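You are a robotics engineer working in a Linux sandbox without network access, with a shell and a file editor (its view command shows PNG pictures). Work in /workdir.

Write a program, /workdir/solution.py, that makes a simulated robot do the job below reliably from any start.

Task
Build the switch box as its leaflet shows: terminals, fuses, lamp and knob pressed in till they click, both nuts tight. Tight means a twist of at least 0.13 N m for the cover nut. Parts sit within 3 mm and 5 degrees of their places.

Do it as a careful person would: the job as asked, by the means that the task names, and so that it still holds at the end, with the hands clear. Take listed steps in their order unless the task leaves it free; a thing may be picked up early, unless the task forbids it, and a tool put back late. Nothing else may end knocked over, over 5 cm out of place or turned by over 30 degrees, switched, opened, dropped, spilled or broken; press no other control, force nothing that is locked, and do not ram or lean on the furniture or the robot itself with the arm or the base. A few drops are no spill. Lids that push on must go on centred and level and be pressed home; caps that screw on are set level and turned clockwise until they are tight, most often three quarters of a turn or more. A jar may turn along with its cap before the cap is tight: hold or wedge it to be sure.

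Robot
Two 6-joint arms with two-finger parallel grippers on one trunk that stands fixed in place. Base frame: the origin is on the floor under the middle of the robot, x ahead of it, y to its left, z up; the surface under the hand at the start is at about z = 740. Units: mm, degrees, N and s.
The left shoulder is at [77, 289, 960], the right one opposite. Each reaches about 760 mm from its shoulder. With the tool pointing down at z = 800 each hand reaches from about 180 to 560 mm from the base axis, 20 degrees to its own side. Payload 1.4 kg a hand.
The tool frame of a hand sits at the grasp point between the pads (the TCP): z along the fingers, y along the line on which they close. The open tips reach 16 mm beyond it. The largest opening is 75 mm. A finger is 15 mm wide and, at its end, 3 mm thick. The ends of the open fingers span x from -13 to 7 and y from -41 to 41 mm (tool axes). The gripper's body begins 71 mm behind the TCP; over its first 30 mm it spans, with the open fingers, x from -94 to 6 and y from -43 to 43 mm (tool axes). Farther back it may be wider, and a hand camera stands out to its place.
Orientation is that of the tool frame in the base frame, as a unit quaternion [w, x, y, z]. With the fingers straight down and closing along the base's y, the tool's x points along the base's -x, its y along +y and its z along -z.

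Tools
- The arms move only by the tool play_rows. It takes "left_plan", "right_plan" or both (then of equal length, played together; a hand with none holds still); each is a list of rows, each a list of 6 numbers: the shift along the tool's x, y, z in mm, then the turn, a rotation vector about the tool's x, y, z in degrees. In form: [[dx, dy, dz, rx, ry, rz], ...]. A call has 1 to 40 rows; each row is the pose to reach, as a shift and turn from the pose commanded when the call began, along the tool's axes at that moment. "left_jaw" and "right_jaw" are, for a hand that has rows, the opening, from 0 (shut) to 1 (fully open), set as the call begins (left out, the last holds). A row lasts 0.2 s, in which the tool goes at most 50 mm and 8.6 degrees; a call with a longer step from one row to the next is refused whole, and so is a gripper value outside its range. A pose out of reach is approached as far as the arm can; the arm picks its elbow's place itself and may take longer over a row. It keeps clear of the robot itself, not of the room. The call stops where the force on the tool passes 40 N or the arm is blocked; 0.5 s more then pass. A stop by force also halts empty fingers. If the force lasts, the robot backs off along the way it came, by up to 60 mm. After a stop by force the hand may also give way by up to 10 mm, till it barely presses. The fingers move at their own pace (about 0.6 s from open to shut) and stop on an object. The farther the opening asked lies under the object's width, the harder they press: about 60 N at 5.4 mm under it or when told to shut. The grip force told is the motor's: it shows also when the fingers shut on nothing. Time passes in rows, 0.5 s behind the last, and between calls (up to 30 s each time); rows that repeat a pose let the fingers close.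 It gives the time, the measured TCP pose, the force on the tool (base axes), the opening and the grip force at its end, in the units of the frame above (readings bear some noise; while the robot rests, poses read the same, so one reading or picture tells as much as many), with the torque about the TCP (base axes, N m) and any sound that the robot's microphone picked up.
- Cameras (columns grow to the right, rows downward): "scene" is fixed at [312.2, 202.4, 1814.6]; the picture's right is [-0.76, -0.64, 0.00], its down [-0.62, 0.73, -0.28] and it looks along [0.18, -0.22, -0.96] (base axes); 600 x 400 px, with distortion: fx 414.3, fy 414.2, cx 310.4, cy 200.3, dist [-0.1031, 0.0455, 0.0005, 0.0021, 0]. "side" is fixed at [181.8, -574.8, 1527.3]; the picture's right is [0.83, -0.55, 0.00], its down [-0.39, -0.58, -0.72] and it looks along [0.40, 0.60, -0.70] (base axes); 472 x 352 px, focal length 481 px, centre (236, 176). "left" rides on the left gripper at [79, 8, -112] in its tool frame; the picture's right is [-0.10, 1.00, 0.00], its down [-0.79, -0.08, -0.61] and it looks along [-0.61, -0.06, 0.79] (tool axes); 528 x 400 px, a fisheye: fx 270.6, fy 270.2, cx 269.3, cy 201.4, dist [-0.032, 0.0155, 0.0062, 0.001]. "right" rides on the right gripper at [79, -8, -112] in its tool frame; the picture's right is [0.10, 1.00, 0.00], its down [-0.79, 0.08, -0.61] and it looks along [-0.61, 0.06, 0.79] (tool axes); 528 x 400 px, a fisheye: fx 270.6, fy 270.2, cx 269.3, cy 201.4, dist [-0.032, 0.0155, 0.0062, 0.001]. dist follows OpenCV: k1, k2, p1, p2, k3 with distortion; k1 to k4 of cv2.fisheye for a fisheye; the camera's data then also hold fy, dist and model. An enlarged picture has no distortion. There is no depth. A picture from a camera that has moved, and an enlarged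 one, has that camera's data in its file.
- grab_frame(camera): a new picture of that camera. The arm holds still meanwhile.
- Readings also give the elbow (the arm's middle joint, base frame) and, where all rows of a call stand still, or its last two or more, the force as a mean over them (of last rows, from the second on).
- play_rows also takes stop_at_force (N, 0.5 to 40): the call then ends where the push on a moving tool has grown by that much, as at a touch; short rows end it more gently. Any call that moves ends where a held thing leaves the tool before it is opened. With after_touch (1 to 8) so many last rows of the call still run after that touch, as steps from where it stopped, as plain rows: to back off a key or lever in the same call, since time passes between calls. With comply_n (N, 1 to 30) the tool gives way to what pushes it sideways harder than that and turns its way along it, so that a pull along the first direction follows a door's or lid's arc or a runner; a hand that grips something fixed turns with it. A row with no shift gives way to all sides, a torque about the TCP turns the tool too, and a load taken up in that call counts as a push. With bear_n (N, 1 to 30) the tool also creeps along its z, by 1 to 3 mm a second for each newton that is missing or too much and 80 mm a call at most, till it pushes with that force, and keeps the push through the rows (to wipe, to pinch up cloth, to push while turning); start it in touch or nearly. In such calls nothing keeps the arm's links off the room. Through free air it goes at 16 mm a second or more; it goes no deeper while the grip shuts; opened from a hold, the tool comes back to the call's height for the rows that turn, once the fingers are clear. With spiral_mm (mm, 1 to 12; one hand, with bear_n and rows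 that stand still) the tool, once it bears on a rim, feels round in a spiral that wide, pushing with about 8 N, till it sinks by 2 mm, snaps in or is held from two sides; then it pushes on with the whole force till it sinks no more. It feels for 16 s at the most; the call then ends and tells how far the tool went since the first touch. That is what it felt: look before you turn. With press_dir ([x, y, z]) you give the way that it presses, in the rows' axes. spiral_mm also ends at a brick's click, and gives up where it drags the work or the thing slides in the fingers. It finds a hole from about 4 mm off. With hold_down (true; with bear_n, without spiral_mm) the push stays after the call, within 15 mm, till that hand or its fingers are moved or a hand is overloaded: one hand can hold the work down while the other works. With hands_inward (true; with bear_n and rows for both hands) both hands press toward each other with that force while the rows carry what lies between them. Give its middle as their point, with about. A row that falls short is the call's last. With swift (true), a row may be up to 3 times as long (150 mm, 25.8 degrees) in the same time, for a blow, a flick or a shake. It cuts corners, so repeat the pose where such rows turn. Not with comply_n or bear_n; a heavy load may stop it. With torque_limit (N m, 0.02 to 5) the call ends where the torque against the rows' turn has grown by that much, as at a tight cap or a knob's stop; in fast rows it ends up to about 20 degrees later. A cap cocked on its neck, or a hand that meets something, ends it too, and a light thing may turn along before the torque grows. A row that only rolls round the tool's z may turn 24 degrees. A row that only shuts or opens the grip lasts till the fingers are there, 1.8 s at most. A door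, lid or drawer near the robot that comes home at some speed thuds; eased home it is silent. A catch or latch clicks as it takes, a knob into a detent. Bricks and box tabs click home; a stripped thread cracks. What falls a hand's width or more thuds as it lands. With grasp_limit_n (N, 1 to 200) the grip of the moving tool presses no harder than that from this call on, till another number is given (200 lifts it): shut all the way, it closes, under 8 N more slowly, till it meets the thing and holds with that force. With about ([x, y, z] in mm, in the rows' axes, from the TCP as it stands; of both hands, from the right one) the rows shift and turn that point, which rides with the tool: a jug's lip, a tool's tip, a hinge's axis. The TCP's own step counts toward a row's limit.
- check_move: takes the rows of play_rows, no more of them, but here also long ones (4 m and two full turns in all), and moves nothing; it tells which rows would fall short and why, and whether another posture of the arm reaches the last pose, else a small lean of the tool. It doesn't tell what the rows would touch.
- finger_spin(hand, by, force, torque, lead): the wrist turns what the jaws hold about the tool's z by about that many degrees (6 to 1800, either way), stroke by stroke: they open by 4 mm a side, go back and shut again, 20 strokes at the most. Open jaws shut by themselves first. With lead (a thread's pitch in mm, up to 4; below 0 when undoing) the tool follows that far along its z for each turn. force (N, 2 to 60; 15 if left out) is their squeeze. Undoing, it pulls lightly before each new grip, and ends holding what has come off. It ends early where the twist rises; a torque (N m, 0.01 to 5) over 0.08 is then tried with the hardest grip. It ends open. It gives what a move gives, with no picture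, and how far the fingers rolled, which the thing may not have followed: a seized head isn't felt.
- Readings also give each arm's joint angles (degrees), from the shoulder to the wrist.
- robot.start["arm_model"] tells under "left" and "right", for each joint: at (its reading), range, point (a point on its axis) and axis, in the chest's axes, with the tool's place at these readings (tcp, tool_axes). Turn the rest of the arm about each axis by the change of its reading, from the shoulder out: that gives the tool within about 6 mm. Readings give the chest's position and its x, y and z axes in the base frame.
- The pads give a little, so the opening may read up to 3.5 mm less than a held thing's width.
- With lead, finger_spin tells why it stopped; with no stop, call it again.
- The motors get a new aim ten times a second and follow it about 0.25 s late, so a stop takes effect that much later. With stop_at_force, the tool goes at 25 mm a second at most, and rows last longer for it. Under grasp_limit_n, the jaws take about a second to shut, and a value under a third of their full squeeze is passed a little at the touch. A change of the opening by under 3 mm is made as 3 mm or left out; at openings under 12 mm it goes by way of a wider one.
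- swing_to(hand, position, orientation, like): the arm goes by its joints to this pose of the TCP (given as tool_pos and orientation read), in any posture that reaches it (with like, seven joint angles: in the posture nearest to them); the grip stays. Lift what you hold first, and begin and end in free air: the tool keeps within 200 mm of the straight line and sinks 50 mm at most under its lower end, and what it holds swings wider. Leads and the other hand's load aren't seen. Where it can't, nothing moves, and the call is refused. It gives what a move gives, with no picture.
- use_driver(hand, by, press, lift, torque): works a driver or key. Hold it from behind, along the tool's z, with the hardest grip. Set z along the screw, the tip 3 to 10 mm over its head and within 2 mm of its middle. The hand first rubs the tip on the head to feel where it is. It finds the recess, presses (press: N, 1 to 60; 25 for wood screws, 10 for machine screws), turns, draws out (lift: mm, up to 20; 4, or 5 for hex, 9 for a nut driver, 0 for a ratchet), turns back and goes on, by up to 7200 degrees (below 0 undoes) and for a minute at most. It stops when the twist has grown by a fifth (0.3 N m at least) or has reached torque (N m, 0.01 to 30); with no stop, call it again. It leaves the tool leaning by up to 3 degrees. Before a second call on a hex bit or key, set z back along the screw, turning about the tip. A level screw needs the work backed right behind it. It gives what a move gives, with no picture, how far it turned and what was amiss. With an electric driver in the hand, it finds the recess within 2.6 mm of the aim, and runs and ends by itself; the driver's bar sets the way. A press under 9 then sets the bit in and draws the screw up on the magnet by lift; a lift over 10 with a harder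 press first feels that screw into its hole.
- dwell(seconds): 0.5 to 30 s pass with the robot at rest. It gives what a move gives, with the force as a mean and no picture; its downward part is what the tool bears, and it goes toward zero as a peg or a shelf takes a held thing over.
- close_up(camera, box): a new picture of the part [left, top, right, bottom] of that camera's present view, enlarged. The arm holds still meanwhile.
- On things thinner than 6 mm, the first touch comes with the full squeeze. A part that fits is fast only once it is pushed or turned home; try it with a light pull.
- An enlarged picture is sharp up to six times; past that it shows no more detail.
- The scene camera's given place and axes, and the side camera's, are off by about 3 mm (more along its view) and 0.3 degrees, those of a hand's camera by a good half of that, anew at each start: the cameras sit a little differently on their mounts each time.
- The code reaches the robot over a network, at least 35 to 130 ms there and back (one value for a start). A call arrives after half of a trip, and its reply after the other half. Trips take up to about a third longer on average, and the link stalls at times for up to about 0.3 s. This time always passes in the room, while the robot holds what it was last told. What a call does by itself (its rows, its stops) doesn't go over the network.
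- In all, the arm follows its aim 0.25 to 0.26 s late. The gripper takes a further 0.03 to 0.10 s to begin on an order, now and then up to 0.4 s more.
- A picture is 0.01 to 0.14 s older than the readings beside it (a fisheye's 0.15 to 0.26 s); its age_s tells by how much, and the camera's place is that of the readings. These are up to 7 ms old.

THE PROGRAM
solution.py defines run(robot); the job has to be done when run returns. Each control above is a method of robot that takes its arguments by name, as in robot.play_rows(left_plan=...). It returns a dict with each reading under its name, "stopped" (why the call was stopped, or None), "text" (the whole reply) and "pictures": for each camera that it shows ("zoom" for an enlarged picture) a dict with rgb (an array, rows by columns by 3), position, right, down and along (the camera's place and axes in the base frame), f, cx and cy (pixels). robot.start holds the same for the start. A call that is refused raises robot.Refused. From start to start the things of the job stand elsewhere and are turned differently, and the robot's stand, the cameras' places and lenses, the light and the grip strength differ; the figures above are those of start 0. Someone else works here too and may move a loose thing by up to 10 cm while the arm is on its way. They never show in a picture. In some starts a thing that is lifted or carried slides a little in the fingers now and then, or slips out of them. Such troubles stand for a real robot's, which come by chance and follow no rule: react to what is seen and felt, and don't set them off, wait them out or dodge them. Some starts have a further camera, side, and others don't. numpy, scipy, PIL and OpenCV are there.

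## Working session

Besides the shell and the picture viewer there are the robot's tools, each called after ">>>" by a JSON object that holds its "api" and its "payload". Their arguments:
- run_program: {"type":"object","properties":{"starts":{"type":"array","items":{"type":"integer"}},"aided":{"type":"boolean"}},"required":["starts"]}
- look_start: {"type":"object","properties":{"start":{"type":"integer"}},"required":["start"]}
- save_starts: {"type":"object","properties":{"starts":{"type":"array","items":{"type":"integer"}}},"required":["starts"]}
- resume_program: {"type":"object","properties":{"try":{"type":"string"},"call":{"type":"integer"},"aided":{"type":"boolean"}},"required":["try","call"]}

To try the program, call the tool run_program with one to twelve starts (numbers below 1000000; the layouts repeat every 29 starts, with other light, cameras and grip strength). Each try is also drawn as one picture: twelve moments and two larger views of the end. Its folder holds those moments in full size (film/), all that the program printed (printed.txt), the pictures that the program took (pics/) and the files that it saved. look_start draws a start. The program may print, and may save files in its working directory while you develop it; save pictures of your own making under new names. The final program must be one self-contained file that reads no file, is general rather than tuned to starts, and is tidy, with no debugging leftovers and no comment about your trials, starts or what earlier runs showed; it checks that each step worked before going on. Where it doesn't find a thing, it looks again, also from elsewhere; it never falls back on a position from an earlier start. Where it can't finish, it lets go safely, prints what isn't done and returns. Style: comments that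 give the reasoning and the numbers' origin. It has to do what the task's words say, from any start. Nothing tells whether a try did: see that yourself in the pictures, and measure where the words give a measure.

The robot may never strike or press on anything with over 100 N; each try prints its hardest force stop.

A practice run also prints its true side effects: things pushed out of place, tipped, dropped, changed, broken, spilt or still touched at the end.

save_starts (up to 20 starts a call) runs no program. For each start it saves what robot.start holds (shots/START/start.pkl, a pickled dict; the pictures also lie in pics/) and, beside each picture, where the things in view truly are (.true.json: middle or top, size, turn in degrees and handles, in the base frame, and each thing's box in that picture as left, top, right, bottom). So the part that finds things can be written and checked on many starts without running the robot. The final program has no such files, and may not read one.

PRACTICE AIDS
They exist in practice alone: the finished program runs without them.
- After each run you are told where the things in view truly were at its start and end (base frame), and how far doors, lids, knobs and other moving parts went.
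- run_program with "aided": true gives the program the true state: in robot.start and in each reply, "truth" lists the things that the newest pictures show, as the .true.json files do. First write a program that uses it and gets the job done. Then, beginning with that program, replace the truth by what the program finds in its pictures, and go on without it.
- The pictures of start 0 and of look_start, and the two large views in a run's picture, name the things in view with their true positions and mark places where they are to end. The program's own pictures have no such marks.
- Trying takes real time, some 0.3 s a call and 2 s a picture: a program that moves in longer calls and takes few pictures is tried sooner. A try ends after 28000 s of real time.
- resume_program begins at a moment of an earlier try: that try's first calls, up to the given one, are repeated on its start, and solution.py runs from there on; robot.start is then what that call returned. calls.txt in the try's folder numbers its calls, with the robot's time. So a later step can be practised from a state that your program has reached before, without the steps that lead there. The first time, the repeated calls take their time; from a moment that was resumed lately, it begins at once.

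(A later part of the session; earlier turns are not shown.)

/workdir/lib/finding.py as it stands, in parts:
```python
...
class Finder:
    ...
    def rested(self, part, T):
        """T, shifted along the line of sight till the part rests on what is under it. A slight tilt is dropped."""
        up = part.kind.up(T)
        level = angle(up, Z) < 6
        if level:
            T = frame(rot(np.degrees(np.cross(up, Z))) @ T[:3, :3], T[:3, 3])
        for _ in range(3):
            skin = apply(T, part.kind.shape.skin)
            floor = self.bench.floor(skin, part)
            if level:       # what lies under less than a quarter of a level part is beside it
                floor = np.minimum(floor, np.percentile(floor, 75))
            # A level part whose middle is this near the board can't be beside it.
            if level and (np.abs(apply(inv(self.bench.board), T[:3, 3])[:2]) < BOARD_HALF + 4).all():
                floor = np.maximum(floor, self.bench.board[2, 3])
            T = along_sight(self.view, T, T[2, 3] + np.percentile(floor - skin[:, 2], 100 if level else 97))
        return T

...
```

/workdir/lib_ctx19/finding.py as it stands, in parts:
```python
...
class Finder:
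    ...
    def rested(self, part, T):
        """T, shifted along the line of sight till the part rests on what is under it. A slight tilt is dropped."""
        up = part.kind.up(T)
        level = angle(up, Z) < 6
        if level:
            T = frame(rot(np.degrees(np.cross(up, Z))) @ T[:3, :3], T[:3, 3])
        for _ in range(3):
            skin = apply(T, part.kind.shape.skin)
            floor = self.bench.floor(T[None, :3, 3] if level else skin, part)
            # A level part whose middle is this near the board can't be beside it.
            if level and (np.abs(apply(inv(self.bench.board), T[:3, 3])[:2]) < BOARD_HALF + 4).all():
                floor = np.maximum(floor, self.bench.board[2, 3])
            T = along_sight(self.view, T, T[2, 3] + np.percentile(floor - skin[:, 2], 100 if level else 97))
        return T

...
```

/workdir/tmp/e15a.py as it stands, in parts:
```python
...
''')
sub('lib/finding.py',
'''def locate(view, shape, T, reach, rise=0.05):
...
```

```bash
cd /workdir; cat lib/job.py
```

```text
from hands import *

# ----------------------------------------------------------------------------------------------------
# The job
# ----------------------------------------------------------------------------------------------------


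def leaflet():
    """The parts with their seats, in the leaflet's order. The heights follow from the shapes."""
    steps = [(Part(name + ' terminal', TERMINAL, tone), Seat((RAIL_X, y, 18.6), 'click', 8.2, 3, Y))
             for name, tone, y in zip(('green', 'blue', 'grey'), ('green', 'blue', 'pale'), SLOTS)]
    steps += [(Part('fuse carrier', FUSE, 'pale'), Seat((RAIL_X, y, 22.4), 'click', 9.3, 8.6)) for y in HOLDERS]
    # A hand's camera takes the grommet in its fingers for 0.3 mm nearer than it is.
    steps += [(Part('cable grommet', GROMMET, 'dark'), Seat((NOTCH_X - 0.3, y, 29.3), 'push', 21.3, 0, X, (0.45, 2.5, 1.2, 1.5), 7))
              for y in (NOTCH_Y, -NOTCH_Y)]
    steps += [(Part('cover panel', COVER, 'pale'), Seat((0, 0, COVER_TOP), 'push', 16, 0, within=(0.6, 2.5, 0.8, 0.35), gap=4.5))]
    steps += [(Part('cover nut', NUT, 'brass'), Seat((0, y, 52.0), 'thread', 13.5, 6.1, within=(0.6, 3, 1.2, 3), gap=4.5))
              for y in STUDS]
    steps += [(Part('fluted knob', KNOB, 'dark'), Seat((*SHAFT, 53.7), 'click', 9.3, 3, within=(0.6, 2.5, 1.2, 3))),
              (Part('pilot lamp', LAMP, 'red'), Seat((*LAMP_HOLE, 44.8), 'click', 15.8, 3, within=(0.6, 2.5, 1.2, 3)))]
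    return steps


def patch(x0, x1, y0, y1):
    """A grid of points on the board's level."""
    return np.array(list(itertools.product(np.linspace(x0, x1, 30), np.linspace(y0, y1, 50), [BOARD_TOP])))


class Job:
    def __init__(self, robot):
        self.robot, self.steps = robot, leaflet()
        self.bench = Bench([part for part, _ in self.steps])
        self.hands = {arm: Hand(arm, self.bench) for arm in (Arm(robot, side) for side in SIDE)}
        self.troubles = Mishap, Blocked, robot.Refused
        self.correction = np.eye(4)         # of the scene camera's place

    # Finding

    def overview(self):
        """An enlarged scene picture of the board and a margin, wide at its ends: a part may be moved by 100 mm."""
        (x, y), (dx, dy) = self.bench.board[:2, 3], BOARD_HALF
        view = scene_view(self.robot, patch(x - dx - 75, x + dx + 45, y - dy - 140, y + dy + 140), 5.5, 2.0)
        view.T = self.correction @ view.T
        return view

    def glances(self):
        """Views of the room in the arms' reach: from the scene camera, then from the hands."""
        for _ in range(2):
            yield scene_view(self.robot, patch(330, 720, -300, 330), 2.5, 1.0)
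        for arm in self.hands:
            arm.swing(ik(arm.hand, pointing((400, 60 * SIDE[arm.hand], BOARD_TOP + 250), lean=10)))
            view = arm.look(patch(400, 640, -230, 270))
            arm.swing(self.hands[arm].parked)
            yield view

    def find_board(self):
        """Finds the box and the board round it. The board's height corrects the scene camera's."""
        bench = self.bench
        for glance in self.glances():
            fit = locate(glance, BOX, shift((520, 20, BOARD_TOP)), 160)
            if fit.found > 0.45:
                bench.board = bench.box = fit.T
                view = self.overview()
                board = locate(view, GROUND, fit.T, 20, 8).T
                self.correction = shift(Z * (BOARD_TOP - board[2, 3]))
                bench.board, bench.box, view.T = self.correction @ board, self.correction @ board, self.correction @ view.T
                return view
        raise Mishap('the box is not to be seen')

    def missing(self):
        return [part for part in self.bench.parts if part.T is None]

    def find_missing(self, view, spot, ghosts=(), close=False):
        """Looks for the missing parts in a view; for the cover, round a spot, on its rest or on the board."""
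        bench = self.bench
        if bench.cover.T is None:
            fit = max((locate(view, COVER.shape, frame(bench.board[:3, :3], (*spot[:2], BOARD_TOP + z + COVER_TOP - RIM)), 120)
                       for z in (NEST_TOP, 0)), key=lambda fit: fit.found)
            bench.cover.T = fit.T if fit.found > 0.45 else None
        Finder(view, bench, [part for part in self.missing() if part is not bench.cover], close).find(ghosts)
        trace('SURVEY missing', [p.name for p in self.missing()], view=view, items=[(p.kind.shape, p.T) for p in bench.parts if p.T is not None] + [(BOX, bench.box)])

    def survey(self, view=None):
        """Finds the box, the board and all loose parts anew with the scene camera. Both arms have to be parked."""
        bench, view = self.bench, view or self.overview()
        shape, T = bench.landmark()
        fit = locate(view, shape, T, 120)
        trace('survey box', fit.found, untwist(inv(T) @ fit.T))
        if fit.found < 0.45:
            raise Mishap('the box is not to be seen')
        bench.move_box(T, fit.T)
        # Either the board has stayed, or it has taken the box along.
        bench.board = max((level_fit(view, GROUND, start) for start in (bench.board, bench.box)), key=lambda fit: fit.found).T
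        trace('survey board', bench.board[:3, 3], rvec(bench.board))
        for part in bench.parts:
            part.T = part.T if part.seated else None
        self.find_missing(view, apply(bench.board, (*COVER_REST, 0)), bench.ghosts)

    def seek(self, last_seen=()):
        """Looks for what is still missing with the hands' cameras: where parts were last seen, then all over the board."""
        bench = self.bench
        grid = [(x, y, 0) for y in (-290, -100, 100, 290) for x in (-110, 70)]
        for spot in [*filter(bench.vacant, last_seen), *apply(bench.board, grid)]:
            if self.missing():
                self.find_missing(self.use(list(self.hands)[int(spot[1] < 0)]).look_over(spot, 125), spot, close=True)

    # Working

    def use(self, arm):
        """The hand of an arm, once the other one is out of its way."""
        for other, hand in self.hands.items():
            if other is not arm:
                hand.park()
        return self.hands[arm]

    def plan(self, name, seat, failed):
        """The moves that bring a loose part of this name to a seat, the nearest one if it can be taken.

        Where none can be taken with room to spare, one is shoved into the open first."""
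        bench, arms, plans = self.bench, list(self.hands), []
        parts = [part for part in bench.parts if part.name == name and not part.seated and part.T is not None]
        for part in sorted(parts, key=lambda part: norm((bench.box @ seat.T - part.T)[:3, 3])):
            plans.append(Planner(bench, arms, part).plan(seat, failed))
            trace('PLAN', name, plans[-1][0], [__import__('devtools').describe(move, bench.box) for move in plans[-1][1]])
            if plans[-1][0] < LAST_RESORT and part.misses < 2:
                return plans[-1][1]
        for part in parts:
            shove = part.kind is not COVER and part.shoves < 3 and best_shove(bench, arms, part)
            if shove:
                trace('PLAN shove', name, shove[0].hand, shove[1][:3, 3], shove[2][:3, 3], shove[1][:3, 2], shove[1][:3, 1])
                self.use(shove[0]).shove(part, *shove[1:])
                raise Mishap('the %s had to be shoved into the open' % name)
        if not any(moves for _, moves in plans):
            bench.ghosts += [(part.kind, part.T[:3, 3]) for part in parts]      # the hands' cameras are to see if it is so
            raise Mishap('no %s is %s' % (name, 'in reach' if parts else 'to be seen'))
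        return min(plans, key=lambda plan: plan[0])[1]

    def recover(self):
        """Clears the hands away and finds everything anew."""
        for hand in self.hands.values():
            hand.withdraw()
        last_seen = [part.T[:3, 3] for part in self.bench.parts if part.T is not None]
        self.survey()
        self.seek(last_seen)

    def install(self, name, seat):
        """Brings a part to a seat, makes it fast and sees that it is home. Goes on from wherever a mishap leaves it."""
        move, troubled, failed_holds, failed_turns = None, False, [], []
        self.bench.ghosts.clear()
        for _ in range(15):
            failed = failed_holds
            try:
                if troubled:
                    self.recover()
                    troubled = False
                if not (move and move.part.seated):
                    for move in self.plan(name, seat, failed):
                        hand = self.use(move.arm)
                        if not hand.pick(move.part, move):
                            break
                        if not move.last:
                            hand.lay(move)
                    if not hand.part:
                        continue
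                    hand.insert(seat, move)
                if seat.fastening == 'thread':
                    # The grasp that has brought a nut may be a poor one for turning it.
                    failed = failed_turns
                    move = [move, *Planner(self.bench, list(self.hands), move.part).plan(seat, failed)[1]][-1]
                    trace('PLAN turning', __import__('devtools').describe(move, self.bench.box))
                return self.finish(seat, move)
            except self.troubles as trouble:
                print('%s: %s' % (name, trouble))
                trace('TROUBLE', name, trouble)
                troubled = True
                failed += [(move.arm, move.index)] if move else []
        return False

    def finish(self, seat, move):
        """Works on a seated part till it is fast and a picture shows it home. Returns whether the job can go on."""
        part, heights = move.part, []
        for repeat in range(9):
            heights.append(self.use(move.arm).inspect(part, seat, move, repeat))
            # A click may have gone unheard: short of it a part stands 1 mm or more too high, which several pictures tell.
            silent = seat.fastening == 'click' and len(heights) > 2 and np.median(heights) < 0.7
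            part.done = part.fast and heights[-1] < 2 or silent
            if part.done:
                break
            if seat.fastening == 'thread':
                part.fast = False
                self.use(move.arm).screw(part, seat, move, heights[-1])
            elif push := best_push(self.bench, list(self.hands), part):
                self.use(push[0]).push(part, seat, push[1], heights[-1])
        return part.done or part.fast

    def prepare(self):
        for arm, hand in self.hands.items():
            arm.swing(hand.parked)
        self.survey(self.find_board())
        for hand in self.hands.values():
            if not self.use(hand.arm).calibrate():
                raise Mishap('the %s hand does not find the box' % hand.arm.hand)
        self.seek()

    def do(self):
        self.prepare()
        for part, seat in self.steps:
            checkpoint(self, part.name)
            if not self.install(part.name, seat):
                return


def run(robot):
    job = Job(robot)
    try:
        job.do()
    except job.troubles as trouble:
        print(trouble)
    for hand in job.hands.values():
        try:
            hand.withdraw()
        except job.troubles as trouble:
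            print(trouble)
    undone = [part.name for part in job.bench.parts if not part.done]
    print('Not done: ' + ', '.join(undone) if undone else 'The switch box is built.')
```

```bash
cd /workdir; cat lib/things.py; cat tmp/f5.py; cat runs/055_start246/solution.py
```

```text
from arm import *

# ----------------------------------------------------------------------------------------------------
# The parts and the bench
# ----------------------------------------------------------------------------------------------------

UPRIGHT, ON_SIDE, ON_END, UPSIDE_DOWN, ON_COLLAR = (turn(v) for v in (0 * X, 90 * X, 90 * Y, 180 * X, 53 * X))
BOARD_TOP = 752.0       # the table's height, as the task gives it, and the board's thickness


class Kind:
    """A kind of part: its shape, the ways it lies, those it may be laid down in, and how it can be gripped.

    A grip is the line on which the fingers close, the point between them, the part's width there and, if not all will
    do, the fingers' leans round that line. The first `seating` grips leave the fingers room at the part's seat."""

    def __init__(self, name, shape, lies, rests, grips, seating, likeness, weight=0.0):
        self.name, self.shape, self.weight = name, shape, weight
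        self.lies, self.rests = ([shift(-Z * apply(T, shape.corners)[:, 2].min()) @ T for T in ways]
                                 for ways in (lies, rests))
        self.twins = np.array([turn(Z * 360 * k / likeness) for k in range(likeness)])     # turns that don't show
        self.round = likeness > 2
        self.radius = norm(shape.corners).max()
        self.foot, self.crown = shape.low[2] * Z, np.r_[grips[0][1][:2], shape.high[2]]
        grasps = []
        for k, (line, point, width, *leans) in enumerate(grips):
            closings = (line, -line) if line[2] or likeness == 1 else (line,)
            # A tapered finger that gets deep between a part's pins or feet jams there, so it stays shallow and 2.5 mm short.
            depths, short = ((1.5, 4), 2.5) if line[2] else ((1.5, 4, 7, 10), 0)
            for lean, depth, closing in itertools.product(leans or range(0, 360, 5), depths, closings):
                along = rot(line * lean) @ (X if line[2] else -Z)
                G = frame(np.c_[np.cross(closing, along), closing, along], point + (depth - TIP) * along)
                if shape.distance(apply(G, SKIN + SKIN_OPENING * width)).min() > 0:
                    grasps.append((G @ shift(-Z * short), width, depth, k < seating))
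        self.grasps, self.widths, self.depths, self.seats_by = (np.array(v) for v in zip(*grasps))

    def up(self, T):
        """The direction of the part at T that would be straight up in the lie that it is nearest to."""
        ups = np.vstack([(T @ self.twins)[:, :3, :3] @ lie[2, :3] for lie in (UPRIGHT, *self.lies)])
        return ups[ups[:, 2].argmax()]

    def nearest_twin(self, T, like):
        """The pose that looks the same as T and is turned least from `like`."""
        if self.round:
            side = inv(T) @ like
            return T @ turn(Z * np.degrees(np.arctan2(side[1, 0] - side[0, 1], side[0, 0] + side[1, 1])))
        return min(T @ self.twins, key=lambda twin: norm(rvec(inv(like) @ twin)))


EVERY_WAY = (ON_SIDE, UPRIGHT, UPSIDE_DOWN, ON_END)
# Leaning fingers keep off the next terminal on the rail only if they grip high and off the middle.
TERMINAL = Kind('terminal', terminal_shape(), EVERY_WAY, (UPRIGHT, ON_SIDE),
                [(X, 3 * Z, 40), (X, 8 * Z, 40), (X, 10 * Z - 4 * Y, 40, *range(-55, -15, 5)), (Y, 4 * Z, 14), (Z, 3 * Z, 22)], 3, 2)
FUSE = Kind('fuse', fuse_shape(), (ON_SIDE, UPSIDE_DOWN, ON_END), (ON_SIDE, ON_END),
            [(X, 5 * Z, 42), (Y, 6 * Z, 18), (Z, 5 * Z, 18)], 2, 2)
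GROMMET = Kind('grommet', grommet_shape(), (UPRIGHT, ON_SIDE, UPSIDE_DOWN, ON_END), (UPRIGHT, ON_SIDE),
               [(Y, 4 * Z, 13), (X, 0 * Z, 28), (Z, 0 * Z, 25)], 1, 2)
NUT = Kind('nut', nut_shape(), (UPRIGHT, UPSIDE_DOWN, ON_SIDE, ON_COLLAR), (UPRIGHT, UPSIDE_DOWN, ON_SIDE),
           [(X, 2.5 * Z, 21.4)], 1, 24)
KNOB = Kind('knob', knob_shape(), (UPRIGHT, UPSIDE_DOWN, ON_SIDE), (UPRIGHT, UPSIDE_DOWN, ON_SIDE),
            [(X, 0 * Z, 27.4)], 1, 24)
# A fallen lamp lies on its bezel, and tips onto its dome or its stem.
LAMP = Kind('lamp', lamp_shape(), (UPRIGHT, turn(102 * X), ON_SIDE, turn(76 * X)), (UPRIGHT,), [(X, 10 * Z, 17.5)], 1, 24)
COVER = Kind('cover', cover_shape(), (UPRIGHT,), (), [(Y, np.array([10, 0, 15.0]), 60)], 1, 1, 2.1)


class Part:
    """A part and its pose (None while that is unknown).

    It is `seated` once it has entered its seat, `fast` once it has clicked or is tight, and `done` once it is seen home."""

    def __init__(self, name, kind, tone, T=None):
        self.name, self.kind, self.tone, self.T = name, kind, tone, T
        self.seated = self.fast = self.done = False
        # How often the fingers have missed it since they last moved it, have shoved it, and have met a stop with it.
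        self.misses = self.shoves = self.stops = 0


class Seat:
    """Where a part belongs, in the box's frame, and how it gets there.

    It is lined up `gap` mm over its first touch, which is `entry` mm over the seat, to `within` (see Arm.settle);
    if it has play only one way, it is `tight` across that. It then slides freely down to `loose` mm over the seat,
    and is made fast by a 'click', by its 'thread' or by a light 'push'."""

    def __init__(self, p, fastening, entry, loose, tight=None, within=(0.6, 2.5, 1.2, 1.2), gap=4.0):
        self.T, self.fastening, self.entry, self.loose = shift(p), fastening, entry, loose
        self.tight, self.within, self.gap = tight, within, gap


class Bench:
    """Where everything is. The box stands loose on the board, and is in `doubt` by some mm after a touch."""

    def __init__(self, parts, board=None, box=None):
        self.parts, self.board, self.box, self.doubt = parts, board, box, 0.3
        self.ghosts = []        # kinds and places of parts that the scene camera is not to be believed about
        self.cover = next(part for part in parts if part.kind is COVER)

    def at(self, x, y, z):
        return self.board @ shift((x, y, z))

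    def landmark(self):
        """The shape that tells best where the box is, and its pose."""
        return (COVER.shape, self.cover.T) if self.cover.seated else (BOX, self.box)

    def move_box(self, old, new):
        """Moves the box, with all that is in it, on the level as a landmark has moved."""
        change = shift((new - old)[:3, 3] * [1, 1, 0]) @ turn(Z * rvec(new @ inv(old))[2], old[:3, 3])
        self.box, self.doubt = change @ self.box, 0.3
        for part in self.parts:
            if part.seated:
                part.T = change @ part.T

    def vacant(self, spot):
        return all(norm(spot - part.T[:3, 3]) > 9 for part in self.parts if part.T is not None)

    def solids(self, but=None):
        """The things that must not be touched and those that had better not be, as shapes with their poses."""
        # Where a part has come to lie well off the board's end, the table is evidently free.
        strayed = but is not None and but.T is not None and abs((but.T - self.board)[:3, 3] @ self.board[:3, 1]) > BOARD_HALF[1] + 45
        fixed, loose = [(BOX, self.box), (FIXTURES, self.board)], [(BEHIND_BOARD if strayed else SURROUNDINGS, self.board)]
        for part in self.parts:
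            if part is not but and part.T is not None:
                (fixed if part.seated or part.kind is COVER else loose).append((part.kind.shape, part.T))
        return fixed, loose

    def floor(self, points, but=None):
        """The height of the fixed things under each point."""
        fixed = [(GROUND, self.board)] + self.solids(but)[0]
        return np.max([shape.top(apply(inv(T), points)) + T[2, 3] for shape, T in fixed], axis=0)

    def clearance(self, points, but=None, doubt=0.0):
        """How far points, each in `doubt` by so many mm, keep from the ground, fixed things and loose ones."""
        doubt = doubt + np.zeros(len(points))
        gaps = []
        for group in ([(GROUND, self.board)], *self.solids(but)):
            gap = 25.0
            for shape, T in group:
                local = (points - T[:3, 3]) @ T[:3, :3]
                near = ((local > shape.low - gap) & (local < shape.high + gap)).all(axis=1)
                if near.any():
                    gap = min(gap, (shape.distance(local[near]) - doubt[near]).min())
            gaps.append(gap)
        return gaps

    def gripper_clearance(self, T, openings, but=None):
        """The same for the gripper at T. A degree's error in its lean puts its far ends in doubt."""
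        points = np.vstack([apply(T, SKIN + SKIN_OPENING * opening) for opening in openings])
        low = points[:, 2] < self.box[2, 3] + 110
        return self.clearance(points[low], but, np.tile(0.017 * norm(SKIN - TIP * Z), len(openings))[low])

    def free_spots(self, part, count=12):
        """Places on the board with room to lay a part down, well apart; roomy ones near the robot come first."""
        ring = np.array([(0, 0, 10), *[rot(Z * a) @ (r, 0, 10) for a in range(0, 360, 30) for r in (12, 25)]])
        grid = np.array(list(itertools.product(range(-130, 120, 20), range(-290, 291, 20), [0])))
        points = apply(self.board, (grid[:, None] + ring).reshape(-1, 3))
        room = np.full(len(points), 40.0)
        for shape, T in sum(self.solids(part), []):
            local = apply(inv(T), points)
            near = ((local > shape.low - 40) & (local < shape.high + 40)).all(axis=1)
            room[near] = np.minimum(room[near], shape.distance(local[near]))
        room = room.reshape(len(grid), -1).min(axis=1)
        worth, spots = np.where(room > 10, 100 + room - 0.15 * grid[:, 0], 0), []
        while len(spots) < count and worth.max() > 0:
            spots.append(grid[worth.argmax()])
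            worth[norm(grid - spots[-1]) < 65] = 0
        return [self.at(*spot) for spot in spots]

    def stands(self, kind):
        """The poses in which the board's fixtures hold this kind of part."""
        if kind is FUSE:
            return [self.at(x, y, NEST_TOP + 4) for x, y in NESTS]
        return [self.at(*LAMP_RING, 16)] if kind is LAMP else []

    def free_nests(self, part):
        nests = self.stands(FUSE) if part.kind is FUSE else []
        return [T for T in nests if self.clearance(apply(T, FUSE.shape.skin), part)[2] > 5]


# ----------------------------------------------------------------------------------------------------
# Planning: which hand takes a part how, and where it is laid down to be taken anew
# ----------------------------------------------------------------------------------------------------

LIFT = 55.0             # takes a part's foot from the box's floor over its rim
PICK_ROOM, RELEASE_ROOM = (14.0, 7.0), (14.0, 9.0, 5.0)     # how much wider than a part the fingers come, and leave
SHOVE_OPENING = 12.0    # no part passes between the fingers
TIP_EDGE = np.array([FINGER_FRONT, 0, TIP])     # where shut fingers that lean outward touch first
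LAST_RESORT = 20.0      # a cost above that of any other chain of moves


class Move:
    """A part is taken at `start` and put at `end`.

    The tool is at `grasp` in the part's frame, and its fingers come `room` mm wider than the part."""

    def __init__(self, arm, part, index, start, end, room, last):
        self.arm, self.part, self.index, self.start, self.end = arm, part, index, start, end
        self.grasp, self.width, self.room, self.last = part.kind.grasps[index], part.kind.widths[index], room, last
        self.nested = part.kind is FUSE and end[2, 2] > 0.9 and not last


def shortfall(value, enough, least):
    """A cost that grows from 0 where a value is `enough` to 1 at its `least`, and bars anything below."""
    return np.where(value < least, np.inf, np.clip((enough - value) / (enough - least), 0, 1) ** 2)


class Place:
    """A place where a part may lie: the `poses` that look alike there, and the `costs` of holding it in them."""

    def __init__(self, poses, costs, rooms, toll, rise):
        self.poses, self.costs, self.rooms, self.toll, self.rise = poses, costs, rooms, toll, rise
        self.checked = np.zeros(costs.shape[2], bool)       # the grasps whose collisions are in the costs


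class Planner:
    """Finds the cheapest chain of moves that takes a part to its seat.

    A move costs 1, and more with little room for the joints or the gripper. Reach is worked out for every
    place and grasp at once; collisions, which take longer, only for the places that a best chain uses."""

    def __init__(self, bench, arms, part):
        self.bench, self.arms, self.part, self.kind, self.lows = bench, arms, part, part.kind, {}

    def place(self, T, floor, rooms, toll=np.inf, rise=0.0):
        """A place with its costs by arm, pose and grasp, as if nothing but a level floor were in the way."""
        kind, poses = self.kind, T @ self.kind.twins
        tools = poses[:, None] @ kind.grasps
        key = (poses[:, 2] - [0, 0, 0, floor]).round(2).tobytes()
        if key not in self.lows:
            up = tools[..., 2, :3]
            self.lows[key] = (up @ SKIN_HULL.T).min(axis=-1) + tools[..., 2, 3] - floor - np.abs(up[..., 1]) * kind.widths / 2
        open_to = (self.lows[key] > 0) & (tools[..., 2, 2] < -0.35)
        costs = np.full((len(self.arms), *open_to.shape), np.inf, np.float32)
        for cost, arm in zip(costs, self.arms):
            room = arm.room(shift(Z * rise) @ tools[open_to])
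            cost[open_to] = 0.8 * shortfall(room, 9, 1.5) + 0.1 * (1 + tools[open_to][:, 2, 2])
        return Place(poses, costs, rooms, toll, rise)

    def crowd_cost(self, place, pose, g):
        """The cost of the gripper's nearness to other things, with the best of the place's openings."""
        T, width, options = place.poses[pose] @ self.kind.grasps[g], self.kind.widths[g], []
        for k, room in enumerate(place.rooms):
            opening = min(width + room, FULL_OPENING)
            ground, fixed, loose = self.bench.gripper_clearance(T, [opening, width], self.part)
            # To graze a fixed thing is worse than three moves more, and to jostle a loose one is the last resort.
            options.append((0.3 * shortfall(ground, 3, 0.3) + 3 * shortfall(fixed, 5, -3) + 3 * (fixed < 0.3)
                            + 15 * shortfall(loose, 4, -15) + LAST_RESORT * (loose < -2) + 0.3 * k, room))
            if options[0][0] < 0.3:
                break
        cost, room = min(options)
        # A finger can slide closely past a neighbour only once the seat guides the part.
        if place.rise and fixed < 1.5:
            cost += 3 * (self.bench.gripper_clearance(shift(Z * 0.8 * place.rise) @ T, [width], self.part)[1] < 1.5)
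        return cost, room

    def add_crowding(self, place, wanted):
        """Adds the collisions' costs for each wanted grasp's most promising poses, and bars its others."""
        costs = place.costs
        for g in np.flatnonzero(wanted & ~place.checked & np.isfinite(costs).any(axis=(0, 1))):
            best = np.full(len(self.arms), np.inf)
            for rank, pose in enumerate(np.argsort(costs[:, :, g].min(axis=0))):
                if rank < 30 and (costs[:, pose, g] < best - 0.03).any():
                    costs[:, pose, g] += self.crowd_cost(place, pose, g)[0]
                    best = np.minimum(best, costs[:, pose, g])
                else:
                    costs[:, pose, g] = np.inf
        place.checked |= wanted

    def stops(self):
        """The poses in which the part can be laid down on the way, each with a toll for how shaky it is."""
        kind, yaws = self.kind, [turn(Z * a) for a in range(0, 360, 30)]
        stops = [(T, 0.2) for T in self.bench.free_nests(self.part)]
        # A part that has fallen awkwardly may have to be turned on the level before a hand can tip it over.
        now = max(kind.lies, key=lambda lie: ((self.part.T @ kind.twins)[:, 2, :3] @ lie[2, :3]).max())
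        rests = kind.rests + [now] * (kind is not COVER and not any(np.allclose(now, rest) for rest in kind.rests))
        for spot, rest in itertools.product(self.bench.free_spots(self.part), rests):
            level = abs(rest[2, 2]) > 0.9
            stops += [(spot @ yaw @ rest, 0.1 if rest[2, 3] < 15 else 0.6)
                      for yaw in (yaws if not level else yaws[:1] if kind.round else yaws[:6])]
        return stops

    def goal(self, seat):
        """The seat as a place. Upright fingers press best, the camera should see the part, and a nut needs long strokes."""
        kind, T = self.kind, self.bench.box @ seat.T
        place = self.place(T, self.bench.box[2, 3], RELEASE_ROOM[-1:], rise=seat.entry)
        place.costs += np.where(kind.seats_by, 0.5 * (1 + kind.grasps[:, 2, 2]), np.inf)
        eyes = (inv(self.bench.box) @ place.poses[:, None] @ kind.grasps @ self.arms[0].mount)[..., :3, 3] + Z * seat.entry
        place.costs += 0.7 * BOX.hides(eyes.reshape(-1, 3), apply(seat.T, Z * seat.entry)).reshape(eyes.shape[:2])
        sights = eyes - apply(seat.T, Z * seat.entry)
        if seat.tight is not None:      # a picture errs most along the line of sight, so that should run across the tight way
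            place.costs += 5 * shortfall(90 - np.abs(90 - angle(sights, seat.tight)), 22, 0)
        if kind is LAMP:                # from straight above, its bezel hides its stem and the hole
            place.costs += shortfall(angle(sights, Z), 25, 0)
        for cost, arm in zip(place.costs, self.arms) if seat.fastening == 'thread' else ():
            start, span = strokes(arm, T, kind.grasps)
            middles = shift(Z * seat.entry) @ T @ np.array([turn(Z * yaw) for yaw in start - span / 2]) @ kind.grasps
            # A hand that leans by over 47 degrees sweeps round below the box's rim.
            cost += shortfall(span, 200, 60) + shortfall(arm.room(middles), 9, 1.5) + np.where(kind.grasps[:, 2, 2] > -0.68, np.inf, 0)
        return place

    def plan(self, seat, avoid):
        """The cost and the chain of moves to the seat, if any. Holds (arm, grasp) to `avoid` are those that have failed."""
        kind, top = self.kind, self.bench.box[2, 3]
        # Deep grips are surer, and so are those that keep the fingers out from between pins or feet.
        fees = np.tile(1 + 0.25 * shortfall(kind.depths, 9, 0) + 0.3 * np.abs(kind.grasps[:, 2, 1]), (len(self.arms), 1))
        for arm, g in avoid:
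            fees[self.arms.index(arm)] += 0.6 * self.like(g) * (kind.widths == kind.widths[g])
        places = [self.place(self.part.T, top - BOARD, PICK_ROOM), self.goal(seat)]
        cost, chain = self.search(places, fees.ravel())
        if cost > 2.3:          # two moves cost at least that
            places += [self.place(T, top, PICK_ROOM[:1], toll) for T, toll in self.stops()]
            cost, chain = self.search(places, fees.ravel())
        return cost, [self.move(places[a], hold, places[b], b == 1) for a, hold, b in chain]

    def like(self, g):
        """Which grasps come from about the same side as this one."""
        return norm(self.kind.grasps[:, :3, 2] - self.kind.grasps[g, :3, 2]) < 0.2

    def search(self, places, fees):
        """The cheapest chain whose collisions have all been looked into, and its cost."""
        table = np.array([place.costs.min(axis=1).ravel() for place in places])
        while True:
            cost, chain = self.cheapest(table, fees, np.array([place.toll for place in places]))
            used = [(p, hold % len(self.kind.grasps)) for a, hold, b in chain for p in (a, b)]
            if all(places[p].checked[g] for p, g in used):
                return cost, chain
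            for p, g in used:
                if not places[p].checked[g]:
                    self.add_crowding(places[p], self.like(g))
                    table[p] = places[p].costs.min(axis=1).ravel()

    @staticmethod
    def cheapest(table, fees, tolls):
        """Links (place, hold, place) from place 0 to place 1, given each place's cost for each hold."""
        holds, stages, best = table[0] + fees, [], (np.inf, [])
        for length in range(1, 6):
            ends = holds + table[1]
            if ends.min() < best[0]:
                chain, hold, place = [], ends.argmin(), 1
                for came_from, brought_by in reversed(stages):
                    chain.insert(0, (came_from[hold], hold, place))
                    place = came_from[hold]
                    hold = brought_by[place]
                best = ends.min(), [(0, hold, place)] + chain
            if best[0] < length + 1.1:
                break
            laid = table + holds.astype(np.float32)
            taken = table + (laid.min(axis=1) + tolls).astype(np.float32)[:, None]
            stages.append((taken.argmin(axis=0), laid.argmin(axis=1)))
            holds = taken.min(axis=0) + fees
        return best

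    def move(self, source, hold, goal, last):
        side, g = divmod(hold, len(self.kind.grasps))
        start, end = (place.costs[side, :, g].argmin() for place in (source, goal))
        room = self.crowd_cost(source, start, g)[1]
        move = Move(self.arms[side], self.part, g, source.poses[start], goal.poses[end], room, last)
        move.costs = (source.costs[side, :, g].min(), goal.costs[side, :, g].min())
        return move


def best_shove(bench, arms, part):
    """How to shove a part that is hard to get at into the open and toward the robot.

    Returns the arm and the tool's first and last pose, or None."""
    shape, middle = part.kind.shape, part.T[:3, 3]
    skin, fingers = apply(part.T, shape.skin), SKIN + SKIN_OPENING * SHOVE_OPENING
    least = np.minimum(bench.clearance(skin, part), 4) - 1.5
    bases, ways = np.array([BASE[arm.hand] for arm in arms]), []
    for way in (rot(Z * a) @ X for a in range(0, 360, 15)):
        for length in range(10, 91, 10):
            gaps = bench.clearance(skin + way * length, part)
            # The part has to slide on as it lies, and not tumble off the board.
            if (gaps < least).any() or gaps[0] > least[0] + 3:
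                break
            nearer = norm(middle - bases).min() - norm(middle + way * length - bases).min()
            ways += [(min(nearer, 55) + min(gaps[1:]) + 0.1 * length, length, way)] if length >= 30 else []
    for _, length, way in sorted(ways, key=lambda option: -option[0])[:30]:
        options = []
        for arm, lean, yaw in itertools.product(arms, (15, 30, 38, 45), range(-90, 91, 30)):
            R = pointing((0, 0, 0), heading(middle - BASE[arm.hand]), lean) @ turn(Z * yaw)
            low = apply(R, fingers)[:, 2].min()
            T = shift(np.r_[middle[:2], max(skin[:, 2].min() + 4, middle[2] - 4) - low] - apply(R, TIP * Z) * [1, 1, 0]) @ R
            for back in range(16, 61, 4) if arm.room(T) > 1.5 else ():
                start, end = shift(-way * back) @ T, shift(way * (length - back + 8)) @ T
                if shape.distance(apply(inv(part.T) @ start, fingers)).min() > 5:
                    gaps = np.min([bench.gripper_clearance(between(start, end, share), [SHOVE_OPENING], part)
                                   for share in np.linspace(0, 1, 5)], axis=0)
                    # Fingers that go abreast keep the part from turning aside.
                    options.append((shortfall(min(arm.room(start), arm.room(end)), 9, 1.5) + shortfall(min(gaps), 5, 0.5)
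                                    + abs(R[:3, 1] @ way), arm, start, end))
                    break
        best = min(options, key=lambda option: option[0], default=[np.inf])
        if best[0] < np.inf:
            return best[1:]
    return None


def best_push(bench, arms, part):
    """The arm, and the pose of its tool, in which the shut fingers press on a seated part with the least give."""
    crown, options = apply(part.T, part.kind.crown), []
    for arm, lean, yaw in itertools.product(arms, range(5, 56, 5), range(-60, 61, 20)):
        R = pointing((0, 0, 0), heading(crown - BASE[arm.hand]) + yaw, lean)
        T = shift(crown - apply(R, TIP_EDGE)) @ R
        if arm.room(T) > 1.5:
            q = arm.joints(T)
            give = norm(jacobian(arm.hand, q, TIP_EDGE)[:3] @ arm.loading(-Z, TIP_EDGE, q=q))      # 4 to 8 mm for each N
            crowding = 3 * shortfall(min(bench.gripper_clearance(T, [0], part)), 6, -1)
            options.append((give / 3 + shortfall(arm.room(T), 9, 1.5) + crowding, arm, T))
    best = min(options, key=lambda option: option[0], default=[np.inf])
    return best[1:] if best[0] < np.inf else None


def strokes(arm, seat, grasps):
    """For each grasp of a nut on its stud, the longest clockwise stroke that the arm can follow: start, degrees."""
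    yaws = np.arange(180, -180, -6)
    T = (seat @ np.array([turn(Z * yaw) for yaw in yaws]))[:, None] @ grasps
    follows = arm.room(T) > 4
    run, longest, last = np.zeros((3, len(grasps)))
    for k in range(2 * len(yaws)):
        run = (run + 1) * follows[k % len(yaws)]
        last, longest = np.where(run > longest, k, last), np.maximum(run, longest)
    return 180 - 6 * (last - longest + 1), 6 * (longest - 1)
"""Runs the finder on the views that exp/drop.py saved."""
import sys,os;sys.path.insert(0,os.environ.get('LIB','/workdir/lib'))
from devtools import *
from job import *
import tracing,things
def load(f):
    d=pickle.load(open(f,'rb'))
    def sh(n,w=0): return gripper_shape(round(w)) if n=='gripper' else getattr(things,n) if n.isupper() else getattr(things,n.upper()).shape
    v=View(dict(rgb=d['rgb'],f=d['f'],cx=d['centre'][0]+.5,cy=d['centre'][1]+.5),d['T'],[(sh(n,w),T,g) for n,T,g,w in d['screens']])
    parts=[Part(n,KINDS[n],TONES[n],T) for n,T,s in d['parts']]
    for p,(n,T,s) in zip(parts,d['parts']): p.seated=s
    return d,v,Bench(parts,d['board'],d['box'])
def crop(f,c,p,n):
    k=min(3,5/(f.f/norm(c-f.T[:3,3])));c=f.project(c);S=260
    v=View(dict(rgb=cv2.warpAffine(f.rgb,np.array([[k,0,S/2-k*c[0]],[0,k,S/2-k*c[1]]]),(S,S),flags=cv2.INTER_CUBIC),f=f.f*k,cx=(f.centre[0]-c[0])*k+S/2+.5,cy=(f.centre[1]-c[1])*k+S/2+.5),f.T)
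    return cv2.putText(draw(v,[(p.kind.shape,p.T)] if p.T is not None else [],1,1.3),str(n),(3,18),0,.5,(255,255,0),1)
if __name__=='__main__':
    ims=[]
    if '-t' in sys.argv:
        os.chdir('/workdir/tmp');os.path.exists('trace.txt') and os.remove('trace.txt');tracing.S['on']=True
    for f in [a for a in sys.argv[1:] if a.endswith('pkl')]:
        d,v,b=load(f if f[0]=='/' else '/workdir/'+f);miss=[p for p in b.parts if p.T is None];hand=d['T'][2,3]<1400
        if not hand and '-s' not in sys.argv: continue
        t0=time.time();Finder(v,b,miss,*([hand] if 'LIB' not in os.environ else [])).find();tag=f.split('/')[-3][:3]+'/'+f.split('/')[-1][:3]
        th=d['truth'];box=[t for t in th if t['name']=='switch box'];off=b.box[:3,3]*[1,1,0]-np.array(box[0]['centre'])*[1,1,0] if box else D0 if 'D0' in globals() else 0*Z
        D0=off
        for p in miss:
            ts=[t for t in th if t['name']==p.name]
            at=p.T[:3,3] if p.T is not None else d['tag'][2]
            t=min(ts,key=lambda t:norm(t['centre']+off-at),default=None)
            if p.T is None:
                if t and v.inside(v.project(t['centre']+off),20) and all(q.T is None or norm(q.T[:3,3]-t['centre']-off)>12 for q in b.parts): print(tag,p.name,'MISSED',t['centre'],t['tilt']);ims.append(crop(v,t['centre']+off,p,tag))
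                continue
            e=p.T[:3,3]-off-t['centre'] if t else 99*Z;dt=angle(p.T[:3,2],Z)-(t['tilt'] if t else 0)
            print(tag,d['tag'][0],p.name[:9],f'{time.time()-t0:.0f}s',t and t['centre'],t and t['tilt'],'err',e.round(0),round(dt),'BAD' if norm(e)>6 or abs(dt)>9 else '',flush=True)
            ims.append(crop(v,p.T[:3,3],p,tag))
    if ims: sheet(ims,6,'/workdir/tmp/'+os.environ.get('OUT','m')+'.png')
import sys;sys.path.insert(0,'/workdir/snap')
import job,numpy as np
from tracing import *
def run(robot):
    r=Counting(robot);pics={}
    for c in ('scene','left','right'):
        reply=robot.grab_frame(camera=c);pics.update(reply['pictures'])
    r.start=dict(robot.start,**{k:v for k,v in reply.items() if k!='pictures'});r.start['pictures']=pics
    j=job.Job(r);b=j.bench
    for arm,hand in j.hands.items(): arm.swing(hand.parked)
    view=j.find_board()
    for p,seat in j.steps[:2]: p.T=b.box@seat.T;p.seated=p.done=p.fast=True
    j.survey(view)
    for hand in j.hands.values(): j.use(hand.arm).calibrate()
    p,seat=j.steps[2];print(p.T[:3,3]);print(j.install(p.name,seat))
    for hand in j.hands.values(): hand.withdraw()
```

```bash
cd /workdir; cp good/v6.py solution.py; python3 - <<'E'
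s=open('lib/finding.py').read()
s=s.replace("""            floor = self.bench.floor(skin, part)
            if level:       # what lies under less than a quarter of a level part is beside it
                floor = np.minimum(floor, np.percentile(floor, 75))
""","""            floor = self.bench.floor(T[None, :3, 3] if level else skin, part)
""")
open('lib/finding.py','w').write(s)
E
time python3 tmp/f5.py -t runs/071*/data/*.pkl; grep -n "lamp" tmp/trace.txt | head -70
```

```text
071/001 seek pilot lam 2s [556.0, -225.0, 768.0] 0 err [-1.  0.  6.] 27 BAD
071/002 drop grey term 3s [540.0, -70.0, 765.0] 98 err [ 2.  3. -3.] -2 
071/003 drop grey term 3s [542.0, -180.0, 772.0] 93 err [ 1. -0. -2.] 2 
071/004 seek grey term 10s [542.0, -180.0, 772.0] 93 err [  8.   4. -13.] -3 BAD
071/005 seek grey term 8s [542.0, -180.0, 772.0] 93 err [  8.   3. -13.] -3 BAD
071/006 seek grey term 9s [542.0, -180.0, 772.0] 93 err [ 4.  5. -1.] -3 BAD
071/007 drop grey term 9s [540.0, -135.0, 759.0] 90 err [-1.  0.  0.] 0 
071/008 drop fuse carr 3s [534.0, -186.0, 769.0] 90 err [-0.  0. -1.] 2 
071/009 drop fuse carr 6s [538.0, -74.0, 766.0] 180 err [1. 0. 0.] 0 
071/010 drop fuse carr 6s [553.0, -132.0, 761.0] 90 err [-0.  1.  0.] 0 
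1:[ 2s]   cand pilot lamp [ 560.4  -226.93  763.23] [ 0.    0.98 -0.21] 284.90 0.02 False 0.40 0.44 0.35 0.25 
2:[ 2s]   cand pilot lamp [ 564.05 -228.08  762.93] [-0.  1. -0.] 291.74 0.04 False 0.42 0.45 0.37 0.33 
3:[ 2s]   cand pilot lamp [ 562.15 -228.13  762.6 ] [-0.    0.97  0.24] 302.48 0.06 False 0.35 0.50 0.34 0.20 
4:[ 2s]   cand pilot lamp [ 560.31 -227.79  763.23] [ 0.    0.98 -0.21] 268.11 0.02 False 0.37 0.36 0.30 0.21 
5:[ 2s]   cand pilot lamp [ 560.91 -224.67  762.92] [0. 1. 0.] 269.23 0.04 False 0.35 0.34 0.29 0.11 
6:[ 2s]   cand pilot lamp [ 559.6  -224.97  762.59] [0.   0.97 0.24] 257.99 0.06 False 0.44 0.32 0.34 0.21 
7:[ 2s]   cand pilot lamp [ 576.05 -227.15  763.24] [-0.    0.98 -0.21] 235.12 0.02 False 0.37 0.34 0.30 0.20 
8:[ 2s]   cand pilot lamp [ 569.73 -224.21  763.24] [ 0.    0.98 -0.21] 231.75 0.02 False 0.41 0.44 0.36 0.25 
9:[ 2s]   cand pilot lamp [ 573.98 -226.38  762.92] [0. 1. 0.] 233.56 0.04 False 0.42 0.39 0.35 0.26 
10:[ 2s]   cand pilot lamp [ 574.34 -225.35  762.6 ] [0.   0.97 0.24] 237.39 0.06 False 0.45 0.40 0.38 0.29 
11:[ 2s]   cand pilot lamp [ 571.04 -224.28  762.93] [ 0.  1. -0.] 217.61 0.04 False 0.43 0.41 0.37 0.19 
12:[ 2s]   cand pilot lamp [ 573.13 -224.76  762.6 ] [0.   0.97 0.24] 216.47 0.06 False 0.42 0.39 0.35 0.20 
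13:[ 2s]   cand pilot lamp [ 560.43 -226.96  763.23] [-0.    0.98 -0.21] 284.90 0.02 False 0.40 0.44 0.35 0.25 
14:[ 2s]   cand pilot lamp [ 564.02 -228.07  762.93] [-0.  1. -0.] 291.74 0.04 False 0.42 0.44 0.37 0.32 
15:[ 2s]   cand pilot lamp [ 563.39 -228.67  762.6 ] [0.   0.97 0.24] 301.25 0.06 False 0.35 0.47 0.33 0.21 
16:[ 2s]   cand pilot lamp [ 559.31 -229.29  768.25] [0.02 0.72 0.69] 295.73 0.08 True 0.45 0.44 0.39 0.15 
17:[ 2s]   cand pilot lamp [ 564.01 -228.08  762.93] [-0.  1. -0.] 291.75 0.09 False 0.42 0.45 0.37 0.26 
18:[ 2s]   cand pilot lamp [ 559.9  -229.69  768.36] [0.07 0.75 0.66] 285.61 0.11 True 0.45 0.43 0.39 0.13 
19:[ 2s]   cand pilot lamp [ 560.85 -224.7   762.92] [0. 1. 0.] 269.23 0.17 False 0.38 0.34 0.30 0.04 
20:[ 2s]   cand pilot lamp [ 560.55 -227.06  763.23] [-0.    0.98 -0.21] 267.84 0.17 False 0.39 0.44 0.35 0.13 
21:[ 2s]   cand pilot lamp [ 556.78 -228.95  771.2 ] [-0.04  0.88 -0.47] 263.89 0.18 True 0.48 0.34 0.37 -0.03 
22:[ 2s]   cand pilot lamp [ 555.46 -227.59  770.89] [ 0.03  0.86 -0.5 ] 263.46 0.19 True 0.44 0.37 0.35 -0.00 
23:[ 2s]   cand pilot lamp [ 554.32 -228.07  772.78] [0.03 0.45 0.89] 261.72 0.19 True 0.55 0.38 0.44 0.16 
24:[ 2s]   cand pilot lamp [ 553.37 -228.73  775.68] [0.02 0.49 0.87] 259.30 0.20 True 0.55 0.41 0.45 0.15 
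25:[ 2s]   cand pilot lamp [ 553.26 -226.2   772.53] [-0.05  0.76 -0.65] 252.63 0.22 True 0.41 0.35 0.33 -0.14 
26:[ 2s]   cand pilot lamp [ 549.69 -226.31  777.33] [-0.    0.36 -0.93] 252.62 0.22 True 0.53 0.29 0.38 0.04 
27:[ 2s]   cand pilot lamp [ 549.73 -226.52  777.44] [-0.05  0.37 -0.93] 252.34 0.22 True 0.53 0.31 0.39 0.05 
28:[ 2s]   cand pilot lamp [ 559.17 -224.11  774.65] [0.   0.58 0.81] 246.78 0.24 True 0.70 0.52 0.61 0.33 
29:[ 2s]   cand pilot lamp [ 558.81 -224.88  775.39] [ 0.04  0.43 -0.9 ] 246.75 0.24 True 0.62 0.49 0.53 0.20 
30:[ 3s]   cand pilot lamp [ 559.34 -224.52  774.04] [ 0.    0.81 -0.59] 246.09 0.24 True 0.64 0.50 0.56 0.18 
31:[ 3s]   cand pilot lamp [ 558.8  -223.99  774.14] [0.08 0.45 0.89] 244.51 0.25 True 0.77 0.52 0.67 0.38 
32:[ 3s]   cand pilot lamp [ 553.89 -226.03  770.61] [0.04 0.94 0.34] 242.13 0.26 True 0.40 0.36 0.33 -0.16 
33:[ 3s]   cand pilot lamp [ 559.08 -230.07  767.6 ] [0.01 0.86 0.51] 242.01 0.26 True 0.43 0.38 0.35 -0.11 
34:[ 3s]   cand pilot lamp [ 564.43 -225.7   775.61] [ 0.03  0.45 -0.89] 240.58 0.26 True 0.43 0.37 0.35 -0.08 
35:[ 3s]   cand pilot lamp [ 567.42 -224.58  773.21] [ 0.07  0.63 -0.77] 239.91 0.26 True 0.45 0.37 0.36 -0.05 
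36:[ 3s]   cand pilot lamp [ 575.4  -226.97  763.24] [ 0.    0.98 -0.21] 238.20 0.27 False 0.35 0.34 0.28 -0.11 
37:[ 3s]   cand pilot lamp [ 558.35 -224.65  775.31] [ 0.04  0.82 -0.57] 236.77 0.27 True 0.66 0.48 0.56 0.14 
38:[ 3s]   cand pilot lamp [ 558.96 -225.    775.64] [-0.17  0.33 -0.93] 235.05 0.28 True 0.61 0.47 0.52 0.10 
39:[ 3s]   cand pilot lamp [ 573.96 -227.33  762.6 ] [0.   0.97 0.24] 233.56 0.28 False 0.47 0.34 0.37 0.02 
40:[ 3s]   cand pilot lamp [ 557.8  -224.21  775.37] [-0.    0.16 -0.99] 229.72 0.30 True 0.55 0.33 0.41 -0.02 
41:[ 3s]   cand pilot lamp [ 562.86 -223.77  767.43] [0.23 0.26 0.94] 227.60 0.30 True 0.79 0.55 0.69 0.35 
42:[ 3s]   cand pilot lamp [ 560.21 -223.98  772.18] [-0.07  0.2   0.98] 219.55 0.33 True 0.44 0.34 0.35 -0.19 
43:[ 3s]   cand pilot lamp [ 570.84 -224.46  762.93] [-0.  1. -0.] 219.11 0.33 False 0.41 0.40 0.35 -0.12 
44:[ 3s]   cand pilot lamp [ 560.44 -224.47  774.05] [-0.07  0.51  0.86] 218.61 0.33 True 0.45 0.30 0.34 -0.23 
45:[ 3s]   cand pilot lamp [ 558.32 -224.64  775.49] [ 0.03  0.32 -0.95] 216.98 0.34 True 0.57 0.45 0.48 0.02 
46:[ 3s]   cand pilot lamp [ 571.8  -227.37  769.43] [0.01 0.82 0.58] 214.10 0.35 True 0.42 0.29 0.32 -0.27 
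47:[ 3s]   cand pilot lamp [ 570.9  -225.99  768.46] [-0.    0.87  0.49] 212.75 0.35 True 0.40 0.32 0.31 -0.27 
48:[ 3s]   cand pilot lamp [ 562.59 -223.85  767.57] [-0.09  0.32  0.94] 212.31 0.36 True 0.79 0.53 0.69 0.33 
49:[ 3s]   cand pilot lamp [ 564.74 -225.48  777.06] [-0.06  0.28 -0.96] 202.82 0.39 True 0.40 0.34 0.32 -0.26 
50:[ 3s] found pilot lamp 0.38 0.67 [ 558.8  -223.99  774.14    0.08    0.45    0.89] [0.67] 
real	1m0.191s
user	0m59.324s
sys	0m0.562s
```

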